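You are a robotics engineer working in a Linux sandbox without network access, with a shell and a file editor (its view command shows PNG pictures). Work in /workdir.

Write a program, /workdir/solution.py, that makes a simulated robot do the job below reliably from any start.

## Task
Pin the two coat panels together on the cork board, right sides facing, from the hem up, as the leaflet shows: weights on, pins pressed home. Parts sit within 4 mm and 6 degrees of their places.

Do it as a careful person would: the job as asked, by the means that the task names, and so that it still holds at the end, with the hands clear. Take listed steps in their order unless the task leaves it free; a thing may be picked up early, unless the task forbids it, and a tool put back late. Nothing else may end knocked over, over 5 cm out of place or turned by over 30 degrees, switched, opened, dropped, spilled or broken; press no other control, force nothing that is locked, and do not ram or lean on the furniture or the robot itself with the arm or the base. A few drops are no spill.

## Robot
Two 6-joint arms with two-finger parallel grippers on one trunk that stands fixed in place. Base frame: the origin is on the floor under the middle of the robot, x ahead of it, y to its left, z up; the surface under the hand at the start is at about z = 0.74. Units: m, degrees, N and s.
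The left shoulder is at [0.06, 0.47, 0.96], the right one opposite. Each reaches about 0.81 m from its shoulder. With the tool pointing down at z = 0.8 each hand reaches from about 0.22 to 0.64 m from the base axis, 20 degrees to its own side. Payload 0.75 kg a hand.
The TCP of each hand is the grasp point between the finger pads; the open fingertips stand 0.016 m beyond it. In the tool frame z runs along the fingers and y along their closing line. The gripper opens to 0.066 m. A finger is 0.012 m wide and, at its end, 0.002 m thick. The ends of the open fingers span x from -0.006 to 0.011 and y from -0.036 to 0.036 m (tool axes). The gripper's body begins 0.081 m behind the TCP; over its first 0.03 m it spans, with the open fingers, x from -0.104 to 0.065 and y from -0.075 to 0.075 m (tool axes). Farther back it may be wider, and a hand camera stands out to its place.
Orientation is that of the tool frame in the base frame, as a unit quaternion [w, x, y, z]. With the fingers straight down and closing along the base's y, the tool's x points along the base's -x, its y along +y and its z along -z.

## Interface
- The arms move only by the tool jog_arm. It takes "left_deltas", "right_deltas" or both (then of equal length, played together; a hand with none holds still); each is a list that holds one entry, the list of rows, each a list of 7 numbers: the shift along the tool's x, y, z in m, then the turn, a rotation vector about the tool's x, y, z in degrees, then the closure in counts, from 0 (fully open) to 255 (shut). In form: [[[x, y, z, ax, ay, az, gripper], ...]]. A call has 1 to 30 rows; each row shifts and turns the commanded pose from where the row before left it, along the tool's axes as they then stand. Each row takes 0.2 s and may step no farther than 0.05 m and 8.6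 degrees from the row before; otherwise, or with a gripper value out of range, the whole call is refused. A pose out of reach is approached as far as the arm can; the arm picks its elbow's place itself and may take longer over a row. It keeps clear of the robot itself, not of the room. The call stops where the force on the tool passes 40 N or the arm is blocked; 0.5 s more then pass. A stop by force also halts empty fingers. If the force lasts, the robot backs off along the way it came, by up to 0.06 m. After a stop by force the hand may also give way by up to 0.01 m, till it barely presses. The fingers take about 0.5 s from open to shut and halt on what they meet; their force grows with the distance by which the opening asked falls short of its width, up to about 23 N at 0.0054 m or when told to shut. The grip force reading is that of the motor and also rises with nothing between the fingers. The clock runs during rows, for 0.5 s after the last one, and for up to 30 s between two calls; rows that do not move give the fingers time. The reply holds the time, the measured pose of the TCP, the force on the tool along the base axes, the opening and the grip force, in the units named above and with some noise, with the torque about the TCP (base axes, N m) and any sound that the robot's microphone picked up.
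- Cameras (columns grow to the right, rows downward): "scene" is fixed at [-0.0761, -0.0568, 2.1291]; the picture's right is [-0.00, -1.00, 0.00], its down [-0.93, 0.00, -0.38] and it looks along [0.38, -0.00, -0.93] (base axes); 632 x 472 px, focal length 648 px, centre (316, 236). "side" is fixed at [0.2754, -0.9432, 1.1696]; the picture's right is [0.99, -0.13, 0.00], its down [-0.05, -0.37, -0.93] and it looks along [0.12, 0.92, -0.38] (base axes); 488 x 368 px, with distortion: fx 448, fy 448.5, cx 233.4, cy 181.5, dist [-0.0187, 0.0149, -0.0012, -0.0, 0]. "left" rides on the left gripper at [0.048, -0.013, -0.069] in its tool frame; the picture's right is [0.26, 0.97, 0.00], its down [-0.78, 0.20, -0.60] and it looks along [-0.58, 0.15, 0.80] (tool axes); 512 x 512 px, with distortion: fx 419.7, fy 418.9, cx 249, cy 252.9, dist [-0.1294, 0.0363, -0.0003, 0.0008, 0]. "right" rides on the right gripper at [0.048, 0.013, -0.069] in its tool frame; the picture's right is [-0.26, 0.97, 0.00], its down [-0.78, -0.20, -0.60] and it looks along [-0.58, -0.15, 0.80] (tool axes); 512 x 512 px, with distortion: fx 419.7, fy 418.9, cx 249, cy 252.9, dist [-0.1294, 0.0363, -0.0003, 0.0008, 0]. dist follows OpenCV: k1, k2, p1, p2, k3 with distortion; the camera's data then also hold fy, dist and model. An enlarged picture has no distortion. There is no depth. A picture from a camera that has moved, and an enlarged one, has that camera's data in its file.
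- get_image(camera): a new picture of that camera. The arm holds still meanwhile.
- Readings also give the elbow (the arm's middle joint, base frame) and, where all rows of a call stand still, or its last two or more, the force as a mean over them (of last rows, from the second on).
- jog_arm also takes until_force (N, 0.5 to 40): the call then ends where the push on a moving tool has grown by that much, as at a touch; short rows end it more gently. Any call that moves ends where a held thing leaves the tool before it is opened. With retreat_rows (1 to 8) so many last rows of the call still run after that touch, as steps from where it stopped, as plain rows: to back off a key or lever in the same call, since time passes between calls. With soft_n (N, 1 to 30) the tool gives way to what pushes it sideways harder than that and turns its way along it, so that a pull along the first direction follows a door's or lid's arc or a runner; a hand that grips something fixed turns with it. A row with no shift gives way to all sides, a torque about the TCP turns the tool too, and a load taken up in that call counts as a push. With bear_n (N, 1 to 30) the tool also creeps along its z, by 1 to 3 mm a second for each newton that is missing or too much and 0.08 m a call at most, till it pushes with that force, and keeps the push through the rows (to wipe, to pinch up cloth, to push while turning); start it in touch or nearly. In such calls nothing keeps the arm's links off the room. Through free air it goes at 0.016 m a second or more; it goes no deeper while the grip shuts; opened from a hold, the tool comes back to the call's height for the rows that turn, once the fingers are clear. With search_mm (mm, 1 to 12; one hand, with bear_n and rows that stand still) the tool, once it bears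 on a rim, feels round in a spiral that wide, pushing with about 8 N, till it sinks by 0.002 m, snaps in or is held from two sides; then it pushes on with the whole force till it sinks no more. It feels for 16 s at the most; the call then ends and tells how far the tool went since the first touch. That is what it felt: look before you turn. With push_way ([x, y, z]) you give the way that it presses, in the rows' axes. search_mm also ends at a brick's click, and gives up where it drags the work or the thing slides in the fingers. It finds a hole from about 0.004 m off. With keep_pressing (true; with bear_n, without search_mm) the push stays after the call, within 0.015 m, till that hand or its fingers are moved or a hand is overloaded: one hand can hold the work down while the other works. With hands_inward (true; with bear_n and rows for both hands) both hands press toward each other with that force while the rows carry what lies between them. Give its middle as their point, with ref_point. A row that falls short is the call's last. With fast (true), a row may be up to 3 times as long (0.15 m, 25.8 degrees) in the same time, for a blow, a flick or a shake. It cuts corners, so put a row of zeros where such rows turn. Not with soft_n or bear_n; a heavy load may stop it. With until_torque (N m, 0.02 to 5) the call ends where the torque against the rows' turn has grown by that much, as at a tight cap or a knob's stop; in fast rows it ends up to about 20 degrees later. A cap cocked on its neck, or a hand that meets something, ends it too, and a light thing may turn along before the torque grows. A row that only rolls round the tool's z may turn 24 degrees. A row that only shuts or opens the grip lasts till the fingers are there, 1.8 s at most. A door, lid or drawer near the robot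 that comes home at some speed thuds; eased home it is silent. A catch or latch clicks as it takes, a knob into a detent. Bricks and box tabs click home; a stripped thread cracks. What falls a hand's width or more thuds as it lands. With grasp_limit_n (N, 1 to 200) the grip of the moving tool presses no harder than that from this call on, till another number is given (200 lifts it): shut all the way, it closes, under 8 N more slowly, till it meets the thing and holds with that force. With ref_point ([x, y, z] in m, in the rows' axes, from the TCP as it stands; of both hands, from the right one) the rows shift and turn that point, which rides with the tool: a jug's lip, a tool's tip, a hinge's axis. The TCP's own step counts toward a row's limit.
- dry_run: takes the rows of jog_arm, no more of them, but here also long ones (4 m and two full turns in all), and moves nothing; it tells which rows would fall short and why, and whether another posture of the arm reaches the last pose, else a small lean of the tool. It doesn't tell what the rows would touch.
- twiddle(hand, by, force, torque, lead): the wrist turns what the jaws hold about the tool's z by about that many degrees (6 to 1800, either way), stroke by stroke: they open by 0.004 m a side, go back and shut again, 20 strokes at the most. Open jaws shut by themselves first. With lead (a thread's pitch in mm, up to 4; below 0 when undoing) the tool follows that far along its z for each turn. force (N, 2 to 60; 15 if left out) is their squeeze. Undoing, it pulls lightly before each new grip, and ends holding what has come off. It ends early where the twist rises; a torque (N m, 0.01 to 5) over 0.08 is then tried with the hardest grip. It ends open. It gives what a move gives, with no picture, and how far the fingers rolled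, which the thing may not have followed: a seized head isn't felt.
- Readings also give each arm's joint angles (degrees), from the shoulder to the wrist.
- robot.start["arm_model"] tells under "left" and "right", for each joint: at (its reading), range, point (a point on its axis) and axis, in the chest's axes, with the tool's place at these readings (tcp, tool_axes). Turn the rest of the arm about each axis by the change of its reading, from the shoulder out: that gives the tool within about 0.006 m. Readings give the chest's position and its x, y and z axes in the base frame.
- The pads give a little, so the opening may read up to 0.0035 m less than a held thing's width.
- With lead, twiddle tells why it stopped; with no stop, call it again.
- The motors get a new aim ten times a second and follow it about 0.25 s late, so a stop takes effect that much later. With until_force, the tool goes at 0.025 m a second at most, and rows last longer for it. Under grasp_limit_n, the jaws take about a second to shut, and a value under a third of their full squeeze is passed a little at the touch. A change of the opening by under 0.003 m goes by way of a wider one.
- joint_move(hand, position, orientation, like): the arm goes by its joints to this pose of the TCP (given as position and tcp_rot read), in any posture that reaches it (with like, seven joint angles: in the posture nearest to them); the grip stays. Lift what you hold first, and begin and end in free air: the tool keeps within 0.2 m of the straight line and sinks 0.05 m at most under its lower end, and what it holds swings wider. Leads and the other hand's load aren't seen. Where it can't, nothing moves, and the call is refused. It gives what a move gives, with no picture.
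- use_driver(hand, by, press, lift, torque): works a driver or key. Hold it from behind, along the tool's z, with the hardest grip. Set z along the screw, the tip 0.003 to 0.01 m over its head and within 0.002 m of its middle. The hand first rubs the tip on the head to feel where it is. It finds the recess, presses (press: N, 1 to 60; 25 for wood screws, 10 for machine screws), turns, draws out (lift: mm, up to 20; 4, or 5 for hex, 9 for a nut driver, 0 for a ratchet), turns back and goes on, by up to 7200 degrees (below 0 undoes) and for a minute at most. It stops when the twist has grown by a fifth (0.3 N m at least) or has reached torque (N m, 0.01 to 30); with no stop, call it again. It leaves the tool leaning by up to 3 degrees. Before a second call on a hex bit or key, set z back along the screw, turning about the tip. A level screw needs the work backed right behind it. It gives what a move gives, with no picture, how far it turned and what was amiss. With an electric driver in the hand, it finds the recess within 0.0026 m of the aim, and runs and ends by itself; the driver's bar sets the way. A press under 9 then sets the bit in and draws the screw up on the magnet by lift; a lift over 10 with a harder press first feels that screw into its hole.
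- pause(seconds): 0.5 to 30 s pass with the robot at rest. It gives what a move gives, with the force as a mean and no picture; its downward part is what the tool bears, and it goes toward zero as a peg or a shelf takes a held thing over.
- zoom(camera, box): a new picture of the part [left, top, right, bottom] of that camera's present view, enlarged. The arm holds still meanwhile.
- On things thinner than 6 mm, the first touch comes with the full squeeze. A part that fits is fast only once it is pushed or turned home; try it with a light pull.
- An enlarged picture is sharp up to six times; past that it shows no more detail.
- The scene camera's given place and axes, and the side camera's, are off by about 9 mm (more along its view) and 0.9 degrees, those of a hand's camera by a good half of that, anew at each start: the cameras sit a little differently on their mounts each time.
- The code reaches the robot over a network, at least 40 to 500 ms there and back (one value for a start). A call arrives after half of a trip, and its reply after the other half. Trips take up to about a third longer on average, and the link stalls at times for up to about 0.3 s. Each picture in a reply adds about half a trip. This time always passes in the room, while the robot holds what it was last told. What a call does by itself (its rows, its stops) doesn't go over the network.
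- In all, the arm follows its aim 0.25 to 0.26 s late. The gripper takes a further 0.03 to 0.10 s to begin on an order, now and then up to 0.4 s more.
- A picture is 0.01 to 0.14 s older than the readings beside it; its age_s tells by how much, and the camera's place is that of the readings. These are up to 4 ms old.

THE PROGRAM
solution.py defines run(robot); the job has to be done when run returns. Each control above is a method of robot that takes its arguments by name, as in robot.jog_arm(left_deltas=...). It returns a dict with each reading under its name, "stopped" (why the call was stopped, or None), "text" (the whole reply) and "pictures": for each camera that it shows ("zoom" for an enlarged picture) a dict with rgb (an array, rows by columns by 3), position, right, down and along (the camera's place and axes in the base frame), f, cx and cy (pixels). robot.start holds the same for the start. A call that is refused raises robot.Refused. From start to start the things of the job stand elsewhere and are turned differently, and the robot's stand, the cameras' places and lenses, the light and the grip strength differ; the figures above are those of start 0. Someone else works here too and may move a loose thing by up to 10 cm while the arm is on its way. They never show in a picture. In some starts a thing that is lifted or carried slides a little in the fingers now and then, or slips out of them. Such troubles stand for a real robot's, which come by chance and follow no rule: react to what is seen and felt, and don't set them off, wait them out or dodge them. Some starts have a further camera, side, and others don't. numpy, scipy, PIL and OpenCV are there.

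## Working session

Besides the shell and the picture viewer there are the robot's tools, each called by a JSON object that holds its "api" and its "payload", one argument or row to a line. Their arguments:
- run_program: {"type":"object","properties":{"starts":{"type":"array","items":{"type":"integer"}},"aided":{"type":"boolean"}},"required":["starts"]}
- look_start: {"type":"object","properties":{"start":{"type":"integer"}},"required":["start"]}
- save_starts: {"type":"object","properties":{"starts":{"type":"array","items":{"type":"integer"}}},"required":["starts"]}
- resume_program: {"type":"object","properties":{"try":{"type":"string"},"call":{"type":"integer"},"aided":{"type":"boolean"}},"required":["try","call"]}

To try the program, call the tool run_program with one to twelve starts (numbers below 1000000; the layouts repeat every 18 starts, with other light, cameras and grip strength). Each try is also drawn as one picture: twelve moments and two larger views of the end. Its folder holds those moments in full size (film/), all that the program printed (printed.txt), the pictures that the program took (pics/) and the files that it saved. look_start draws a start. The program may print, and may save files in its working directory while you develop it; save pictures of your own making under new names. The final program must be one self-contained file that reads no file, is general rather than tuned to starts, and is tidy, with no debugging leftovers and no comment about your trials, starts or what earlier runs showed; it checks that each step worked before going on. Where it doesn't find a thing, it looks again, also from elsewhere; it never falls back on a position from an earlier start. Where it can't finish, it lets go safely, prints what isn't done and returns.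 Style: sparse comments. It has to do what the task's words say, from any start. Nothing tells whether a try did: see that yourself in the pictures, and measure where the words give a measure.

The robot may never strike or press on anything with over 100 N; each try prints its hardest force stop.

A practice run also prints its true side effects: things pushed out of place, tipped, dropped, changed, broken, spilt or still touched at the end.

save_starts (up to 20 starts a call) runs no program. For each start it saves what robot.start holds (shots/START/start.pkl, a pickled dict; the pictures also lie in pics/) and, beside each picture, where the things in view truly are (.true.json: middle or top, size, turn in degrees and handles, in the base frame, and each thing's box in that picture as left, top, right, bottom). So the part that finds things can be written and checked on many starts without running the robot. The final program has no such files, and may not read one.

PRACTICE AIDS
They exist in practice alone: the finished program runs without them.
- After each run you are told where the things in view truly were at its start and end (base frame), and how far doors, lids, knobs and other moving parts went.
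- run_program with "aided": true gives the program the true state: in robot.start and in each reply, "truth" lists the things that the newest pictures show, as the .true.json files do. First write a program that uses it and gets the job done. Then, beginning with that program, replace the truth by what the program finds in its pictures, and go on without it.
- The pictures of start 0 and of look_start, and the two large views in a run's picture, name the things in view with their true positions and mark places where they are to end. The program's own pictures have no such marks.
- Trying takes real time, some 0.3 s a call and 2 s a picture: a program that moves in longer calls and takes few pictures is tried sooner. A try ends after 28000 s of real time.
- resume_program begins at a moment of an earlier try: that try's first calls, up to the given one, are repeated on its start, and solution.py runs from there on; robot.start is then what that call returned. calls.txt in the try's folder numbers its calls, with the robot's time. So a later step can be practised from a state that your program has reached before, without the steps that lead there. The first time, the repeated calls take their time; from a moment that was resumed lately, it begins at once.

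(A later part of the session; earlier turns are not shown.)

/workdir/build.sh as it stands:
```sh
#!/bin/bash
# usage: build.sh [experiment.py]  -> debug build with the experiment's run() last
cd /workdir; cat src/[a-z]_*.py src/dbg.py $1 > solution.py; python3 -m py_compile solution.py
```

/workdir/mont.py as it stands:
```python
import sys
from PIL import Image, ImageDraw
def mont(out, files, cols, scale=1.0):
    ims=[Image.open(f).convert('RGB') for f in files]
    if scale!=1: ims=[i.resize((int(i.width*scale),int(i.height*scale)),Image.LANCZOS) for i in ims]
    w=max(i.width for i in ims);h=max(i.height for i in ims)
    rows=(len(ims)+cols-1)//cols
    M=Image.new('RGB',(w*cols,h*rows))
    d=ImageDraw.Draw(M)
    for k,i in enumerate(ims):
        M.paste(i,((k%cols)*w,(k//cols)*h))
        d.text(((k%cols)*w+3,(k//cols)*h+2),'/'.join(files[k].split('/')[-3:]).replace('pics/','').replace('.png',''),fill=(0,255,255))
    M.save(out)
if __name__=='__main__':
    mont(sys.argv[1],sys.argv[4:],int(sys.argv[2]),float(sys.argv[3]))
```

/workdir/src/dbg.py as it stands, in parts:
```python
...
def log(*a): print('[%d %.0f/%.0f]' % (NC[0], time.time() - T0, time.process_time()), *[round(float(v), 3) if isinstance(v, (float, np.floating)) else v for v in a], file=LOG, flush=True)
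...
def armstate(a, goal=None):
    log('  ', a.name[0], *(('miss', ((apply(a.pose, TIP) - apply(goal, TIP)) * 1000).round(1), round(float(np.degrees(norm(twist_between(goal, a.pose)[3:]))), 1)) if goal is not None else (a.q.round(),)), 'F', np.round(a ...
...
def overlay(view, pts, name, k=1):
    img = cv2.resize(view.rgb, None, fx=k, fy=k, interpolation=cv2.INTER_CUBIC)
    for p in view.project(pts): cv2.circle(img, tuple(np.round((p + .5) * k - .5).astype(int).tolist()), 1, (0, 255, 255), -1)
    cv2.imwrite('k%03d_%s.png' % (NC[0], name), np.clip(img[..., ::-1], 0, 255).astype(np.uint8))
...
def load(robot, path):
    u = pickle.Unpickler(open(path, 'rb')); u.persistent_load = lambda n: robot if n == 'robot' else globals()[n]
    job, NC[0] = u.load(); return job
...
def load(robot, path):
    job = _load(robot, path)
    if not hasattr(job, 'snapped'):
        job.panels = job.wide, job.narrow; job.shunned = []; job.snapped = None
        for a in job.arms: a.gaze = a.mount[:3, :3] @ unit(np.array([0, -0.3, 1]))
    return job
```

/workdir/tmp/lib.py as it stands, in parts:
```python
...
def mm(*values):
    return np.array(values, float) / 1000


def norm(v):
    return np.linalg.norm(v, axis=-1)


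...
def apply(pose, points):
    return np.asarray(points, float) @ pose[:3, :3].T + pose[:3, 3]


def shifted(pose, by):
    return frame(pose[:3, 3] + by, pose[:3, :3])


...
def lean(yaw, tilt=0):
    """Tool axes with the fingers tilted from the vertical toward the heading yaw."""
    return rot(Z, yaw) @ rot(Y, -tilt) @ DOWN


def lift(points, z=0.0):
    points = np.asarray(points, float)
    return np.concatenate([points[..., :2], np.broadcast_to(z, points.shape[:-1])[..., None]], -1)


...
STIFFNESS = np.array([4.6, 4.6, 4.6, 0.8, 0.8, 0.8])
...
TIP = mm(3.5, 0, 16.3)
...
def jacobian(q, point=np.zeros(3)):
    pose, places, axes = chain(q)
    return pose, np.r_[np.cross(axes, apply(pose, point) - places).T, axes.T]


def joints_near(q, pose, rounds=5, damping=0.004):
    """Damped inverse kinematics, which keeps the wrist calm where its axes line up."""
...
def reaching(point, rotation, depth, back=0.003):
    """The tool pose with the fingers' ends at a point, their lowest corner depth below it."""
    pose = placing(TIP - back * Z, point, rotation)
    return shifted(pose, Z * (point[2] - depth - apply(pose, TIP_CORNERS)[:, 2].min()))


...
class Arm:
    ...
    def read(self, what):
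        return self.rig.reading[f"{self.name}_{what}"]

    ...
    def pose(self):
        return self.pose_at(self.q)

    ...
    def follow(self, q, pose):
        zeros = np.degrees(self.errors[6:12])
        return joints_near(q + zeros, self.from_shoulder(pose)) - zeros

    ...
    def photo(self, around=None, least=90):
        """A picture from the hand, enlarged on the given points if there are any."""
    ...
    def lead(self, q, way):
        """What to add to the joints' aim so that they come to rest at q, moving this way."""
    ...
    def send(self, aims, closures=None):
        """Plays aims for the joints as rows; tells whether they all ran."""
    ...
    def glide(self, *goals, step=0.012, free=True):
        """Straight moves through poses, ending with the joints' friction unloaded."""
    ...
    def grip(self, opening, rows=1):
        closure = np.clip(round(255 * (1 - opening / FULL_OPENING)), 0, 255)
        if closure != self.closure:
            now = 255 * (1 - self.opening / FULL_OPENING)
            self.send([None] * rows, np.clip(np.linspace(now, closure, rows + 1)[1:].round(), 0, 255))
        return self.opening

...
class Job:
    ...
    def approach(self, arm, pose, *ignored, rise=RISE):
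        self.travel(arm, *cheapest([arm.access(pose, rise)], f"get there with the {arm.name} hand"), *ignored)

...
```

{"api": "run_program", "payload": {
  "starts": [3,5,10,17]
}}

```text
start 3: the program ran to its end; ended at 193 s after 82 calls; force stops 0; side effects: seam pin is still touched; picture: runs/035_start3/film.png
truly, at the start (base frame, m): trial side panel middle [0.543, 0.226, 0.764], turned -90.0 degrees; trial front panel middle [0.543, -0.179, 0.764], turned 90.0 degrees; brass cloth weight middle [0.495, 0.41, 0.765], turned -112.0 degrees; brass cloth weight middle [0.568, 0.44, 0.765], turned 150.0 degrees; push pin middle [0.459, -0.273, 0.754], turned -109.0 degrees; push pin middle [0.455, -0.348, 0.768], turned -90.0 degrees; push pin middle [0.505, -0.252, 0.754], turned -113.0 degrees; push pin middle [0.526, -0.361, 0.768], turned -107.0 degrees; push pin middle [0.555, -0.266, 0.754], turned -137.0 degrees; push pin middle [0.555, -0.348, 0.768], turned -90.0 degrees; push pin middle [0.58, -0.303, 0.768], turned -90.0 degrees; push pin middle [0.678, -0.4, 0.754], turned -138.0 degrees; push pin middle [0.598, -0.248, 0.754], turned 92.0 degrees; seam kit board middle [0.54, 0.01, 0.752], turned -90.0 degrees; pinning board middle [0.54, 0.01, 0.761], turned -90.0 degrees
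truly, at the end (base frame, m): trial side panel middle [0.541, 0.225, 0.764], turned -91.0 degrees; trial front panel middle [0.537, -0.18, 0.764], turned 89.0 degrees; brass cloth weight middle [0.495, 0.409, 0.765], turned -113.0 degrees; brass cloth weight middle [0.568, 0.439, 0.765], turned 150.0 degrees; push pin middle [0.453, -0.272, 0.755], turned -110.0 degrees; push pin middle [0.447, -0.348, 0.768], turned -91.0 degrees; push pin middle [0.498, -0.252, 0.755], turned -114.0 degrees; push pin middle [0.518, -0.361, 0.772], turned -108.0 degrees; push pin middle [0.549, -0.266, 0.755], turned -137.0 degrees; push pin middle [0.547, -0.349, 0.768], turned -91.0 degrees; push pin middle [0.573, -0.304, 0.768], turned -91.0 degrees; push pin middle [0.671, -0.402, 0.755], turned -139.0 degrees; push pin middle [0.591, -0.249, 0.755], turned 91.0 degrees; seam kit board middle [0.536, 0.009, 0.752], turned -91.0 degrees; pinning board middle [0.536, 0.009, 0.761], turned -91.0 degrees

start 5: the program ran to its end; ended at 194 s after 84 calls; force stops 0; side effects: seam kit is still touched; seam pin is still touched; picture: runs/035_start5/film.png
truly, at the start (base frame, m): trial side panel middle [0.543, 0.226, 0.764], turned -90.0 degrees; trial front panel middle [0.543, -0.179, 0.764], turned 90.0 degrees; brass cloth weight middle [0.451, 0.337, 0.765], turned 60.0 degrees; brass cloth weight middle [0.623, 0.464, 0.761], turned -56.0 degrees; push pin middle [0.463, -0.241, 0.754], turned 39.0 degrees; push pin middle [0.412, -0.386, 0.754], turned 172.0 degrees; push pin middle [0.493, -0.277, 0.754], turned -108.0 degrees; push pin middle [0.486, -0.386, 0.754], turned -23.0 degrees; push pin middle [0.53, -0.303, 0.768], turned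 -90.0 degrees; push pin middle [0.591, -0.405, 0.754], turned -34.0 degrees; push pin middle [0.634, -0.288, 0.769], turned 117.0 degrees; push pin middle [0.659, -0.407, 0.754], turned -26.0 degrees; push pin middle [0.667, -0.249, 0.754], turned -166.0 degrees; seam kit board middle [0.54, 0.01, 0.752], turned -90.0 degrees; pinning board middle [0.54, 0.01, 0.761], turned -90.0 degrees
truly, at the end (base frame, m): trial side panel middle [0.542, 0.225, 0.764], turned -90.0 degrees; trial front panel middle [0.54, -0.18, 0.764], turned 90.0 degrees; brass cloth weight middle [0.45, 0.337, 0.765], turned 59.0 degrees; brass cloth weight middle [0.623, 0.464, 0.761], turned -57.0 degrees; push pin middle [0.46, -0.241, 0.755], turned 38.0 degrees; push pin middle [0.409, -0.386, 0.755], turned 171.0 degrees; push pin middle [0.49, -0.277, 0.755], turned -108.0 degrees; push pin middle [0.482, -0.386, 0.755], turned -24.0 degrees; push pin middle [0.526, -0.303, 0.768], turned -90.0 degrees; push pin middle [0.587, -0.406, 0.755], turned -34.0 degrees; push pin middle [0.631, -0.289, 0.768], turned 108.0 degrees; push pin middle [0.655, -0.408, 0.755], turned -26.0 degrees; push pin middle [0.665, -0.25, 0.755], turned -167.0 degrees; seam kit board middle [0.538, 0.009, 0.752], turned -90.0 degrees; pinning board middle [0.538, 0.009, 0.761], turned -90.0 degrees; seam leaflet middle [0.902, 0.027, 0.873], turned -77.0 degrees

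start 10: the program ran to its end; ended at 164 s after 68 calls; force stops 1, the hardest at 40 N; side effects: seam pin is still touched; picture: runs/035_start10/film.png
truly, at the start (base frame, m): trial side panel middle [0.493, 0.176, 0.764], turned -90.0 degrees; trial front panel middle [0.493, -0.229, 0.764], turned 90.0 degrees; brass cloth weight middle [0.451, 0.377, 0.765], turned 78.0 degrees; brass cloth weight middle [0.575, 0.283, 0.765], turned -176.0 degrees; push pin middle [0.373, -0.312, 0.754], turned -102.0 degrees; push pin middle [0.316, -0.383, 0.754], turned -131.0 degrees; push pin middle [0.434, -0.332, 0.763], turned 180.0 degrees; push pin middle [0.405, -0.472, 0.754], turned 60.0 degrees; push pin middle [0.48, -0.353, 0.768], turned -90.0 degrees; push pin middle [0.492, -0.495, 0.754], turned -1.0 degrees; push pin middle [0.53, -0.353, 0.768], turned -90.0 degrees; push pin middle [0.521, -0.471, 0.755], turned -69.0 degrees; push pin middle [0.602, -0.324, 0.754], turned -108.0 degrees; pinning board middle [0.49, -0.04, 0.761], turned -90.0 degrees; seam kit board middle [0.49, -0.04, 0.752], turned -90.0 degrees
truly, at the end (base frame, m): trial side panel middle [0.493, 0.176, 0.764], turned -90.0 degrees; trial front panel middle [0.493, -0.229, 0.764], turned 90.0 degrees; brass cloth weight middle [0.451, 0.377, 0.765], turned 78.0 degrees; brass cloth weight middle [0.575, 0.283, 0.765], turned -176.0 degrees; push pin middle [0.373, -0.311, 0.754], turned -102.0 degrees; push pin middle [0.316, -0.383, 0.754], turned -131.0 degrees; push pin middle [0.435, -0.33, 0.763], turned -178.0 degrees; push pin middle [0.405, -0.472, 0.754], turned 60.0 degrees; push pin middle [0.48, -0.352, 0.768], turned -90.0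 degrees; push pin middle [0.492, -0.495, 0.754], turned -1.0 degrees; push pin middle [0.53, -0.352, 0.768], turned -90.0 degrees; push pin middle [0.521, -0.471, 0.755], turned -69.0 degrees; push pin middle [0.603, -0.323, 0.754], turned -108.0 degrees; seam kit board middle [0.49, -0.04, 0.752], turned -90.0 degrees; pinning board middle [0.49, -0.04, 0.761], turned -90.0 degrees

start 17: the program ran to its end; ended at 143 s after 68 calls; force stops 0; side effects: none; picture: runs/035_start17/film.png
truly, at the start (base frame, m): trial side panel middle [0.443, 0.276, 0.764], turned -90.0 degrees; trial front panel middle [0.443, -0.129, 0.764], turned 90.0 degrees; brass cloth weight middle [0.381, 0.512, 0.761], turned -91.0 degrees; brass cloth weight middle [0.518, 0.386, 0.765], turned 139.0 degrees; push pin middle [0.301, -0.239, 0.754], turned -26.0 degrees; push pin middle [0.363, -0.344, 0.754], turned -60.0 degrees; push pin middle [0.377, -0.219, 0.754], turned -16.0 degrees; push pin middle [0.45, -0.37, 0.754], turned -102.0 degrees; push pin middle [0.426, -0.273, 0.768], turned 17.0 degrees; push pin middle [0.497, -0.358, 0.754], turned -143.0 degrees; push pin middle [0.48, -0.253, 0.768], turned -90.0 degrees; push pin middle [0.566, -0.363, 0.754], turned -37.0 degrees; push pin middle [0.584, -0.223, 0.754], turned 111.0 degrees; pinning board middle [0.44, 0.06, 0.761], turned -90.0 degrees; seam kit board middle [0.44, 0.06, 0.752], turned -90.0 degrees
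truly, at the end (base frame, m): trial side panel middle [0.442, 0.275, 0.764], turned -90.0 degrees; trial front panel middle [0.439, -0.13, 0.764], turned 90.0 degrees; brass cloth weight middle [0.381, 0.512, 0.761], turned -91.0 degrees; brass cloth weight middle [0.517, 0.385, 0.765], turned 139.0 degrees; push pin middle [0.297, -0.24, 0.755], turned -26.0 degrees; push pin middle [0.373, -0.22, 0.755], turned -16.0 degrees; push pin middle [0.421, -0.274, 0.77], turned 18.0 degrees; push pin middle [0.475, -0.254, 0.768], turned -90.0 degrees; push pin middle [0.561, -0.365, 0.755], turned -37.0 degrees; push pin middle [0.58, -0.225, 0.755], turned 111.0 degrees; seam kit board middle [0.437, 0.059, 0.752], turned -90.0 degrees; pinning board middle [0.437, 0.059, 0.761], turned -90.0 degrees
```

```bash
cd /workdir; for d in runs/035*; do echo $d; tail -3 $d/printed.txt; ./R $(basename $d) 56 200 "fix|cheapest|seen|board|shown|r miss"; done
```

```text
runs/035_start10
56 inspect white pin [-57.13 -285.06 5.5] now [2.59 -4.35 0.] 0.229
60 dump gripped
60 dump hold
60 pin [-56. -289.4 5.5] [-69. 69.5 69.3] tool z [-0.01 -0.66 -0.76] q [38.02 46.27 88.34 -33.45 75.32 -36.75]
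61 pull 0.004 [-0.12 0.18 0.14] [-0.25 0.33 -0.13] [-4.2, -5.6, -0.6] 9.7
62 pull 0.008 [-0.07 0.47 0.06] [-0.69 0.38 -0.83] [-4.3, -7.8, 0.3] 9.7
63 pull 0.012 [-0.09 1.13 0.58] [-1.23 0.59 -1.22] [-4.5, -7.6, 1.5] 9.7
64 pull 0.016 [0.02 1.69 0.44] [-1.45 0.72 -1.49] [-4.3, -12.5, 2.6] 9.7
65 pull 0.022 [0.16 2.4 0.49] [-2.02 1.06 -1.99] [-9.4, -19.7, 5.1] 9.7
66 STOPPED jog_arm stopped in row 17 (right hand): the force on the tool passed its limit at 4
66 rot x [-0.07 5.88 9.16] [-9.96 2.23 -0.84] [0.3, 1.8, 5.8] 10.1
67 rot x [0.46 10.77 6.33] [0.29 -0.66 -0.82] [-9.8, -9.6, 3.0] 9.7
68 rot x [0.42 12.55 6.1] [0.47 -0.79 -0.88] [-7.5, -5.5, 1.6] 9.7
runs/035_start17
57 inspect red pin [-14. -332.13 24.] now [0.37 0.81 -0.] 2.243
61 dump gripped
61 dump hold
61 pin [-13.1 -332.1 24.1] [-5.2 1.6 32.2] tool z [0.64 0.34 -0.69] q [31.48 23.72 139.03 -2.11 -30.11 -7.02]
62 pull 0.004 [-0.32 -0.4 0.49] [0.14 0.15 -0.47] [5.6, 2.4, -8.7] 9.9
63 pull 0.008 [-2.09 -1.1 0.72] [-0.37 0.78 -0.23] [5.0, 1.8, -10.0] 9.9
64 pull 0.012 [-3.43 -1.46 1.16] [-0.52 1.26 -0.26] [4.8, 2.0, -8.7] 10.2
65 pull 0.016 [-5.33 -2.2 2.79] [-0.95 1.77 -0.07] [1.7, 1.5, -14.1] 10.2
66 pull 0.022 [-5.85 -1.9 6.47] [-1.05 1.94 -0.08] [3.8, 2.1, -12.7] 10.2
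67 rot x [-1.39 0.57 10.71] [-0.16 0.42 -0.03] [-0.1, 0.7, -5.5] 9.9
68 STOPPED jog_arm stopped in row 14 (right hand): the held thing left the tool; the commanded
68 rot x [3.66 3.48 16.51] [-1.08 -0.66 0.15] [2.6, 1.7, 0.6] 3.3
runs/035_start3
57 dump step2
60 inspect white pin [-14.77 -370.59 23.98] now [1.54 0.36 0.01] 3.313
63 dump gripped
63 dump hold
63 pin [-13.1 -370.7 24.] [-2.5 -1.1 17.2] tool z [0.74 0.2 -0.65] q [11.55 29.67 126.64 -3.33 -25.41 2.5]
64 pull 0.004 [-0.29 -0.28 0.27] [0.01 0.13 -0.18] [7.1, 0.9, -8.3] 9.9
65 pull 0.008 [-1.82 -0.35 0.51] [-0.1 0.68 0.08] [7.8, 1.8, -11.5] 9.9
66 pull 0.012 [-4.74 -0.86 0.79] [-0.6 1.47 -0.14] [6.2, 0.4, -11.0] 9.9
67 pull 0.016 [-7.08 -1.27 1.39] [-0.4 1.87 -0.26] [7.6, 1.3, -13.6] 9.9
68 pull 0.022 [-8.36 -1.41 1.7] [-0.63 2.63 -0.1] [8.1, 1.1, -18.5] 9.9
69 rot x [-8.06 -0.85 2.71] [-0.52 1.82 0.2] [-2.9, -0.7, -8.4] 9.7
70 rot x [-7.64 -0.87 3.5] [-0.56 1.81 0.18] [-1.3, 0.3, -8.6] 9.7
71 rot x [-7.4 -0.47 4.02] [-0.72 1.84 0.12] [-3.6, -2.3, -6.0] 9.7
73 shift y [-7.14 -0.72 4.04] [-0.71 1.68 0.57] [-5.1, -0.7, -3.9] 9.7
74 shift y [-6.99 -0.6 4.28] [-0.87 1.53 0.36] [-7.4, -1.9, -4.6] 9.7
75 shift y [-6.86 -0.49 4.38] [-0.72 1.59 0.19] [-5.7, -1.1, -4.3] 9.7
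77 rot y [-6.64 -0.05 6.18] [-0.34 1.03 -0.07] [-8.1, -1.9, -0.6] 9.9
78 rot y [-6.07 0.73 7.67] [-0.42 0.79 0.06] [-5.2, -0.3, -1.1] 9.7
79 rot y [-5.49 0.97 8.79] [-0.43 0.72 0.28] [-5.1, -0.7, -3.3] 9.7
82 rot z [-3.6 1.34 11.13] [-0.09 0.63 0.19] [-1.8, 2.1, -2.0] 9.7
runs/035_start5
56 inspect white pin [95.2 -298.51 23.99] now [-0.09 1.31 -0.] 1.862
60 dump gripped
60 dump hold
60 pin [94.9 -296.4 24.] [-0.8 -0. 16.6] tool z [0.67 0.19 -0.72] q [17.12 42.22 92.54 -43.84 2.5 42.75]
61 pull 0.004 [-0.16 0.15 0.61] [-0.02 0.3 0.27] [1.4, -0.6, -6.2] 9.6
62 pull 0.008 [-0.3 0.03 0.95] [-0.23 0.77 0.44] [6.0, 1.2, -6.7] 9.6
63 pull 0.012 [-0.9 -0.29 1.22] [-0.13 0.92 0.22] [9.4, 1.5, -6.1] 9.6
64 pull 0.016 [-1.98 -0.6 1.37] [-0.46 1.4 0.1] [6.2, 1.1, -10.6] 9.6
65 pull 0.022 [-3.34 -0.94 1.71] [-0.63 2.11 -0.09] [7.2, 1.4, -14.3] 9.6
66 rot x [-2.46 -1.73 7.59] [1.46 -0.43 0.56] [-3.0, 0.9, -1.9] 9.6
67 NOTE jog_arm ["right hand out of reach, approached as far as the arm can: row 1 (row 1: the arm can't take that pose from this posture; short by 0.004 m and 1.0 degree
67 rot x [-2.48 -1.81 7.59] [1.53 -0.34 0.58] [-1.6, 1.2, -1.7] 9.9
68 NOTE jog_arm ["right hand out of reach, approached as far as the arm can: row 1 (row 1: the arm can't take that pose from this posture; short by 0.003 m and 1.0 degree
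68 rot x [-2.59 -2.07 7.64] [1.93 0.02 0.75] [-0.6, 1.7, 0.3] 9.6
70 shift y [-2.92 -2.96 9.31] [2.12 0.29 0.6] [0.7, 1.1, 0.1] 9.6
71 NOTE jog_arm ["right hand out of reach, approached as far as the arm can: row 3 (row 3: the arm can't take that pose from this posture; short by 0.004 m and 2.0 degree
71 shift y [-1.74 -2.31 8.44] [2.99 0.05 1.42] [-6.7, -3.4, 6.2] 9.9
72 shift y [-0.6 -2.38 6.2] [3.27 -0.45 0.79] [-4.3, -1.8, -0.4] 9.9
74 NOTE jog_arm ["right hand out of reach, approached as far as the arm can: row 16 (row 16: the arm can't take that pose from this posture; short by 0.0 m and 6.0 degree
74 rot y [-2. -2.64 4.19] [2.65 -0.23 1.44] [0.2, -1.7, 3.5] 9.6
75 NOTE jog_arm ["right hand out of reach, approached as far as the arm can: row 16 (row 16: the arm can't take that pose from this posture; short by 0.001 m and 6.0 degr
75 rot y [-5.18 -3.68 -3.37] [1.34 1.03 1.19] [-3.9, -4.3, 8.4] 9.6
76 NOTE jog_arm ["right hand out of reach, approached as far as the arm can: row 15 (row 15: the arm can't take that pose from this posture; short by 0.0 m and 5.0 degree
76 rot y [-5.35 -3.12 -3.32] [0.31 0.33 1.16] [-2.6, -4.9, 17.9] 9.9
79 rot z [-8.1 -4.1 -3.67] [0.01 2.03 6.35] [1.4, -4.2, 13.4] 9.6
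81 rot z [-9.06 -4.58 -3.47] [0.52 2.36 10.88] [-6.5, -5.7, 17.8] 9.6
83 rot z [-7.95 -3.23 -3.49] [0.98 2.24 14.63] [-6.8, -6.3, 17.1] 9.6
```

```bash
cd /workdir && grep -h "dump step2" runs/035*/log.txt; cat > exp/wedge2.py <<'E'
START = '035_start3'
WEDGED = mm((36,-342),(-14,-371),(94,-298),(-56,-290),(-14,-340),(37,-294),(19,-308),(-14,-333))
def wedged(job):
    return min((t for t in job.loose if isinstance(t, Pin)), key=lambda t: norm((WEDGED - t.pose[:2, 3]) * (3, 1)).min())
def run(robot):
    job = load(robot, '/workdir/runs/%s/step2.pkl' % START)
    pin, arm = wedged(job), job.right
    c = pin.pose[:3, 3]
    tool = reaching(c + mm(0, -11, 6), lean(0, 35), 0.002)
    arm.grip(0); job.approach(arm, tool); arm.glide(tool, step=.005); armstate(arm, tool)
    for F in (4, 8, 12, 16, 20, 24, 24, 24):
        q = arm.q; here = lift(apply(arm.pose, TIP) - apply(tool, TIP))[1]
        goal = arm.follow(q, shifted(tool, (here + .003) * Y))
        way = np.tanh(20 * (arm.follow(goal, shifted(tool, (here + .008) * Y)) - goal))
        aim = goal + arm.lead(goal, way) + jacobian(goal, TIP)[1][1] * F / STIFFNESS
        arm.send(list(np.linspace(joints_near(q, arm.aim), aim, 5)[1:]) + [aim] * 2)
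        log(F); armstate(arm, tool)
        overlay(arm.photo(c + .025 * np.r_[np.eye(3), -np.eye(3)]), np.array([c]), 'p')
        if here > .025: break
E
./build.sh exp/wedge2.py
```

```text
[53 149/46] dump step2
[54 149/47] dump step2
[57 147/43] dump step2
[53 144/42] dump step2
```

{"api": "resume_program", "payload": {
  "try": "035_start3",
  "call": 57
}}

```text
start 3: the program ran to its end; ended at 138 s after 15 calls; force stops 0; side effects: none; picture: runs/036_start3/film.png
truly, at the start (base frame, m): trial side panel middle [0.543, 0.226, 0.764], turned -90.0 degrees; trial front panel middle [0.543, -0.179, 0.764], turned 90.0 degrees; brass cloth weight middle [0.495, 0.41, 0.765], turned -112.0 degrees; brass cloth weight middle [0.568, 0.44, 0.765], turned 150.0 degrees; push pin middle [0.459, -0.273, 0.754], turned -109.0 degrees; push pin middle [0.455, -0.348, 0.768], turned -90.0 degrees; push pin middle [0.505, -0.252, 0.754], turned -113.0 degrees; push pin middle [0.526, -0.361, 0.768], turned -107.0 degrees; push pin middle [0.555, -0.266, 0.754], turned -137.0 degrees; push pin middle [0.555, -0.348, 0.768], turned -90.0 degrees; push pin middle [0.58, -0.303, 0.768], turned -90.0 degrees; push pin middle [0.678, -0.4, 0.754], turned -138.0 degrees; push pin middle [0.598, -0.248, 0.754], turned 92.0 degrees; seam kit board middle [0.54, 0.01, 0.752], turned -90.0 degrees; pinning board middle [0.54, 0.01, 0.761], turned -90.0 degrees
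truly, at the end (base frame, m): trial side panel middle [0.543, 0.229, 0.764], turned -90.0 degrees; trial front panel middle [0.543, -0.177, 0.764], turned 90.0 degrees; brass cloth weight middle [0.495, 0.413, 0.765], turned -112.0 degrees; brass cloth weight middle [0.568, 0.443, 0.765], turned 151.0 degrees; push pin middle [0.459, -0.271, 0.755], turned -109.0 degrees; push pin middle [0.455, -0.345, 0.768], turned -90.0 degrees; push pin middle [0.504, -0.25, 0.755], turned -114.0 degrees; push pin middle [0.525, -0.357, 0.769], turned -108.0 degrees; push pin middle [0.554, -0.264, 0.755], turned -137.0 degrees; push pin middle [0.554, -0.345, 0.768], turned -90.0 degrees; push pin middle [0.579, -0.3, 0.768], turned -90.0 degrees; push pin middle [0.677, -0.398, 0.755], turned -139.0 degrees; push pin middle [0.597, -0.246, 0.755], turned 92.0 degrees; seam kit board middle [0.54, 0.013, 0.752], turned -90.0 degrees; pinning board middle [0.54, 0.012, 0.761], turned -90.0 degrees
```

```bash
cd /workdir && d=$(ls runs | tail -1); tail -3 runs/$d/printed.txt; ./R $d 0 200; python3 mont.py tmp/m.png 4 0.5 runs/$d/k*_p.png
```

```text
60 r miss [-0. 0.8 -0.8] 0.3 F [0 0 -1] o 0.0
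61 4
61 r miss [-1.2 4. -0.8] 0.5 F [-8 -6 3] o 0.0
63 8
63 r miss [1.6 6.1 0.2] 0.7 F [-1 -9 4] o 0.0
65 12
65 r miss [4.2 9. 1.6] 1.4 F [-3 -14 4] o 0.0
67 16
67 r miss [6.9 13.1 4.2] 1.9 F [2 -17 5] o 0.0
69 20
69 r miss [-0. 55.1 6.4] 6.6 F [-2 0 3] o 0.0
71 24
71 r miss [-2.2 106.3 9.] 8.5 F [-5 -2 3] o 0.0
```

View /workdir/tmp/m.png

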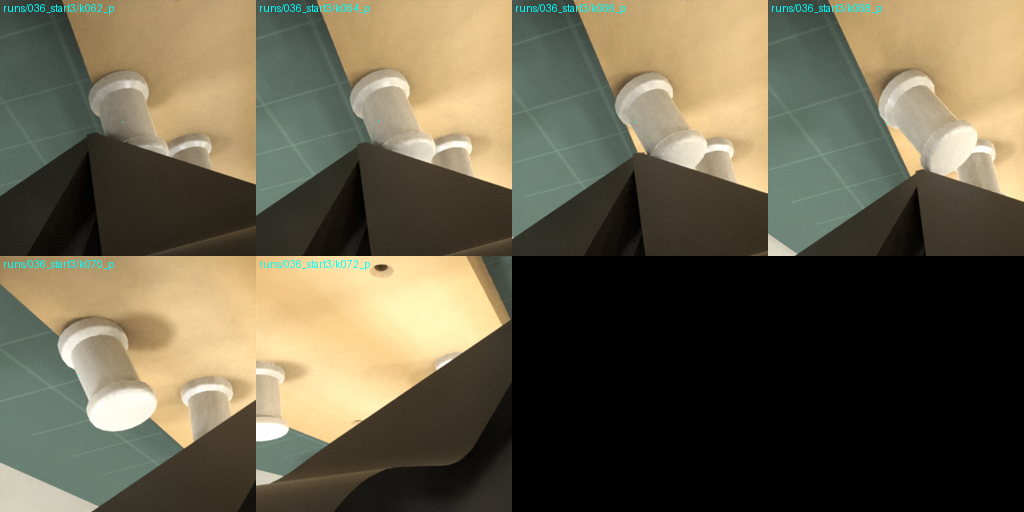

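```bash
cd /workdir && python3 - <<'E'
s = open('exp/wedge2.py').read()
s = s[:s.index("    tool = reaching")] + '''    tool = reaching(c + mm(0, -11, 6), lean(0, 35), 0.002)
    arm.grip(0); job.approach(arm, tool); arm.glide(tool, step=.005); armstate(arm, tool)
    aim, way = shifted(tool, .008 * Y), Y
    for _ in range(14):
        off = apply(arm.pose, TIP) - apply(tool, TIP); gone = off @ way
        if gone > .03: break
        aim = shifted(aim, .006 * way - (off - gone * way + max(gone - .012, 0) * .3 * Z) * np.array([1, 1, .8]))
        arm.glide(aim, step=.1, free=False)
        armstate(arm, tool)
        overlay(arm.photo(c + .025 * np.r_[np.eye(3), -np.eye(3)]), np.array([c]), 'p')
        t = min((t for t in job.rig.truth if 'push pin' in t['name']), key=lambda t: norm(np.array(t['centre'][:2]) - (.54, .01) - c[:2]))
        log((aim - tool)[:3, 3] * 1000, t['centre'], t['tilt'], [t['centre'] for t in job.rig.truth if 'kit' in t['name']])
    arm.glide(shifted(arm.pose, .03 * Z))
'''
open('exp/wedge2.py','w').write(s)
E
./build.sh exp/wedge2.py
```

```text
(no output)
```

{"api": "resume_program", "payload": {
  "try": "035_start3",
  "call": 57,
  "aided": true
}}

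```text
start 3: the program ran to its end; ended at 138 s after 18 calls; force stops 0; side effects: none; picture: runs/037_start3/film.png
truly, at the start (base frame, m): trial side panel middle [0.543, 0.226, 0.764], turned -90.0 degrees; trial front panel middle [0.543, -0.179, 0.764], turned 90.0 degrees; brass cloth weight middle [0.495, 0.41, 0.765], turned -112.0 degrees; brass cloth weight middle [0.568, 0.44, 0.765], turned 150.0 degrees; push pin middle [0.459, -0.273, 0.754], turned -109.0 degrees; push pin middle [0.455, -0.348, 0.768], turned -90.0 degrees; push pin middle [0.505, -0.252, 0.754], turned -113.0 degrees; push pin middle [0.526, -0.361, 0.768], turned -107.0 degrees; push pin middle [0.555, -0.266, 0.754], turned -137.0 degrees; push pin middle [0.555, -0.348, 0.768], turned -90.0 degrees; push pin middle [0.58, -0.303, 0.768], turned -90.0 degrees; push pin middle [0.678, -0.4, 0.754], turned -138.0 degrees; push pin middle [0.598, -0.248, 0.754], turned 92.0 degrees; seam kit board middle [0.54, 0.01, 0.752], turned -90.0 degrees; pinning board middle [0.54, 0.01, 0.761], turned -90.0 degrees
truly, at the end (base frame, m): trial side panel middle [0.545, 0.23, 0.764], turned -90.0 degrees; trial front panel middle [0.548, -0.175, 0.764], turned 90.0 degrees; brass cloth weight middle [0.495, 0.414, 0.765], turned -112.0 degrees; brass cloth weight middle [0.568, 0.445, 0.765], turned 151.0 degrees; push pin middle [0.464, -0.271, 0.755], turned -110.0 degrees; push pin middle [0.461, -0.344, 0.768], turned -90.0 degrees; push pin middle [0.508, -0.25, 0.755], turned -114.0 degrees; push pin middle [0.532, -0.356, 0.769], turned -107.0 degrees; push pin middle [0.558, -0.264, 0.755], turned -137.0 degrees; push pin middle [0.561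, -0.343, 0.768], turned -90.0 degrees; push pin middle [0.586, -0.298, 0.768], turned -90.0 degrees; push pin middle [0.681, -0.397, 0.755], turned -138.0 degrees; push pin middle [0.602, -0.245, 0.755], turned 91.0 degrees; seam kit board middle [0.544, 0.015, 0.752], turned -90.0 degrees; pinning board middle [0.543, 0.014, 0.761], turned -90.0 degrees
```

```bash
cd /workdir && d=$(ls runs | tail -1); tail -3 runs/$d/printed.txt; ./R $d 0 200; python3 mont.py tmp/m.png 5 0.4 runs/$d/k*_p.png
```

```text
60 r miss [0.1 1.9 0.4] 0.4 F [0 0 0] o 0.0
61 r miss [0.5 3.7 -0.4] 1.3 F [-4 -8 3] o 0.0
62 [-0.07 14. -0.33] [0.526, -0.36, 0.768] 5 [[0.54, 0.01, 0.752]]
63 r miss [1. 5.4 -0.] 1.9 F [2 -7 1] o 0.0
64 [-0.54 20. -0.03] [0.526, -0.36, 0.769] 8 [[0.54, 0.01, 0.752]]
65 r miss [1.6 7. 0.7] 2.4 F [-1 -10 -2] o 0.0
66 [-1.58 26. -0.03] [0.526, -0.359, 0.769] 13 [[0.54, 0.01, 0.752]]
67 r miss [1.8 9. 1.3] 2.5 F [2 -14 4] o 0.0
68 [-3.21 32. -0.55] [0.526, -0.358, 0.769] 17 [[0.54, 0.01, 0.752]]
69 r miss [1.8 10.7 1.7] 3.3 F [0 -17 6] o 0.0
70 [-5.04 38. -1.55] [0.526, -0.357, 0.769] 21 [[0.54, 0.01, 0.752]]
71 r miss [-1.2 14.5 -0.3] 4.0 F [2 -15 0] o 0.0
72 [-6.87 44. -2.93] [0.529, -0.354, 0.77] 27 [[0.542, 0.013, 0.752]]
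73 r miss [-7. 50.4 -3.7] 0.2 F [1 0 1] o 0.0
74 [-5.69 50. -3.27] [0.532, -0.353, 0.77] 28 [[0.544, 0.015, 0.752]]
```

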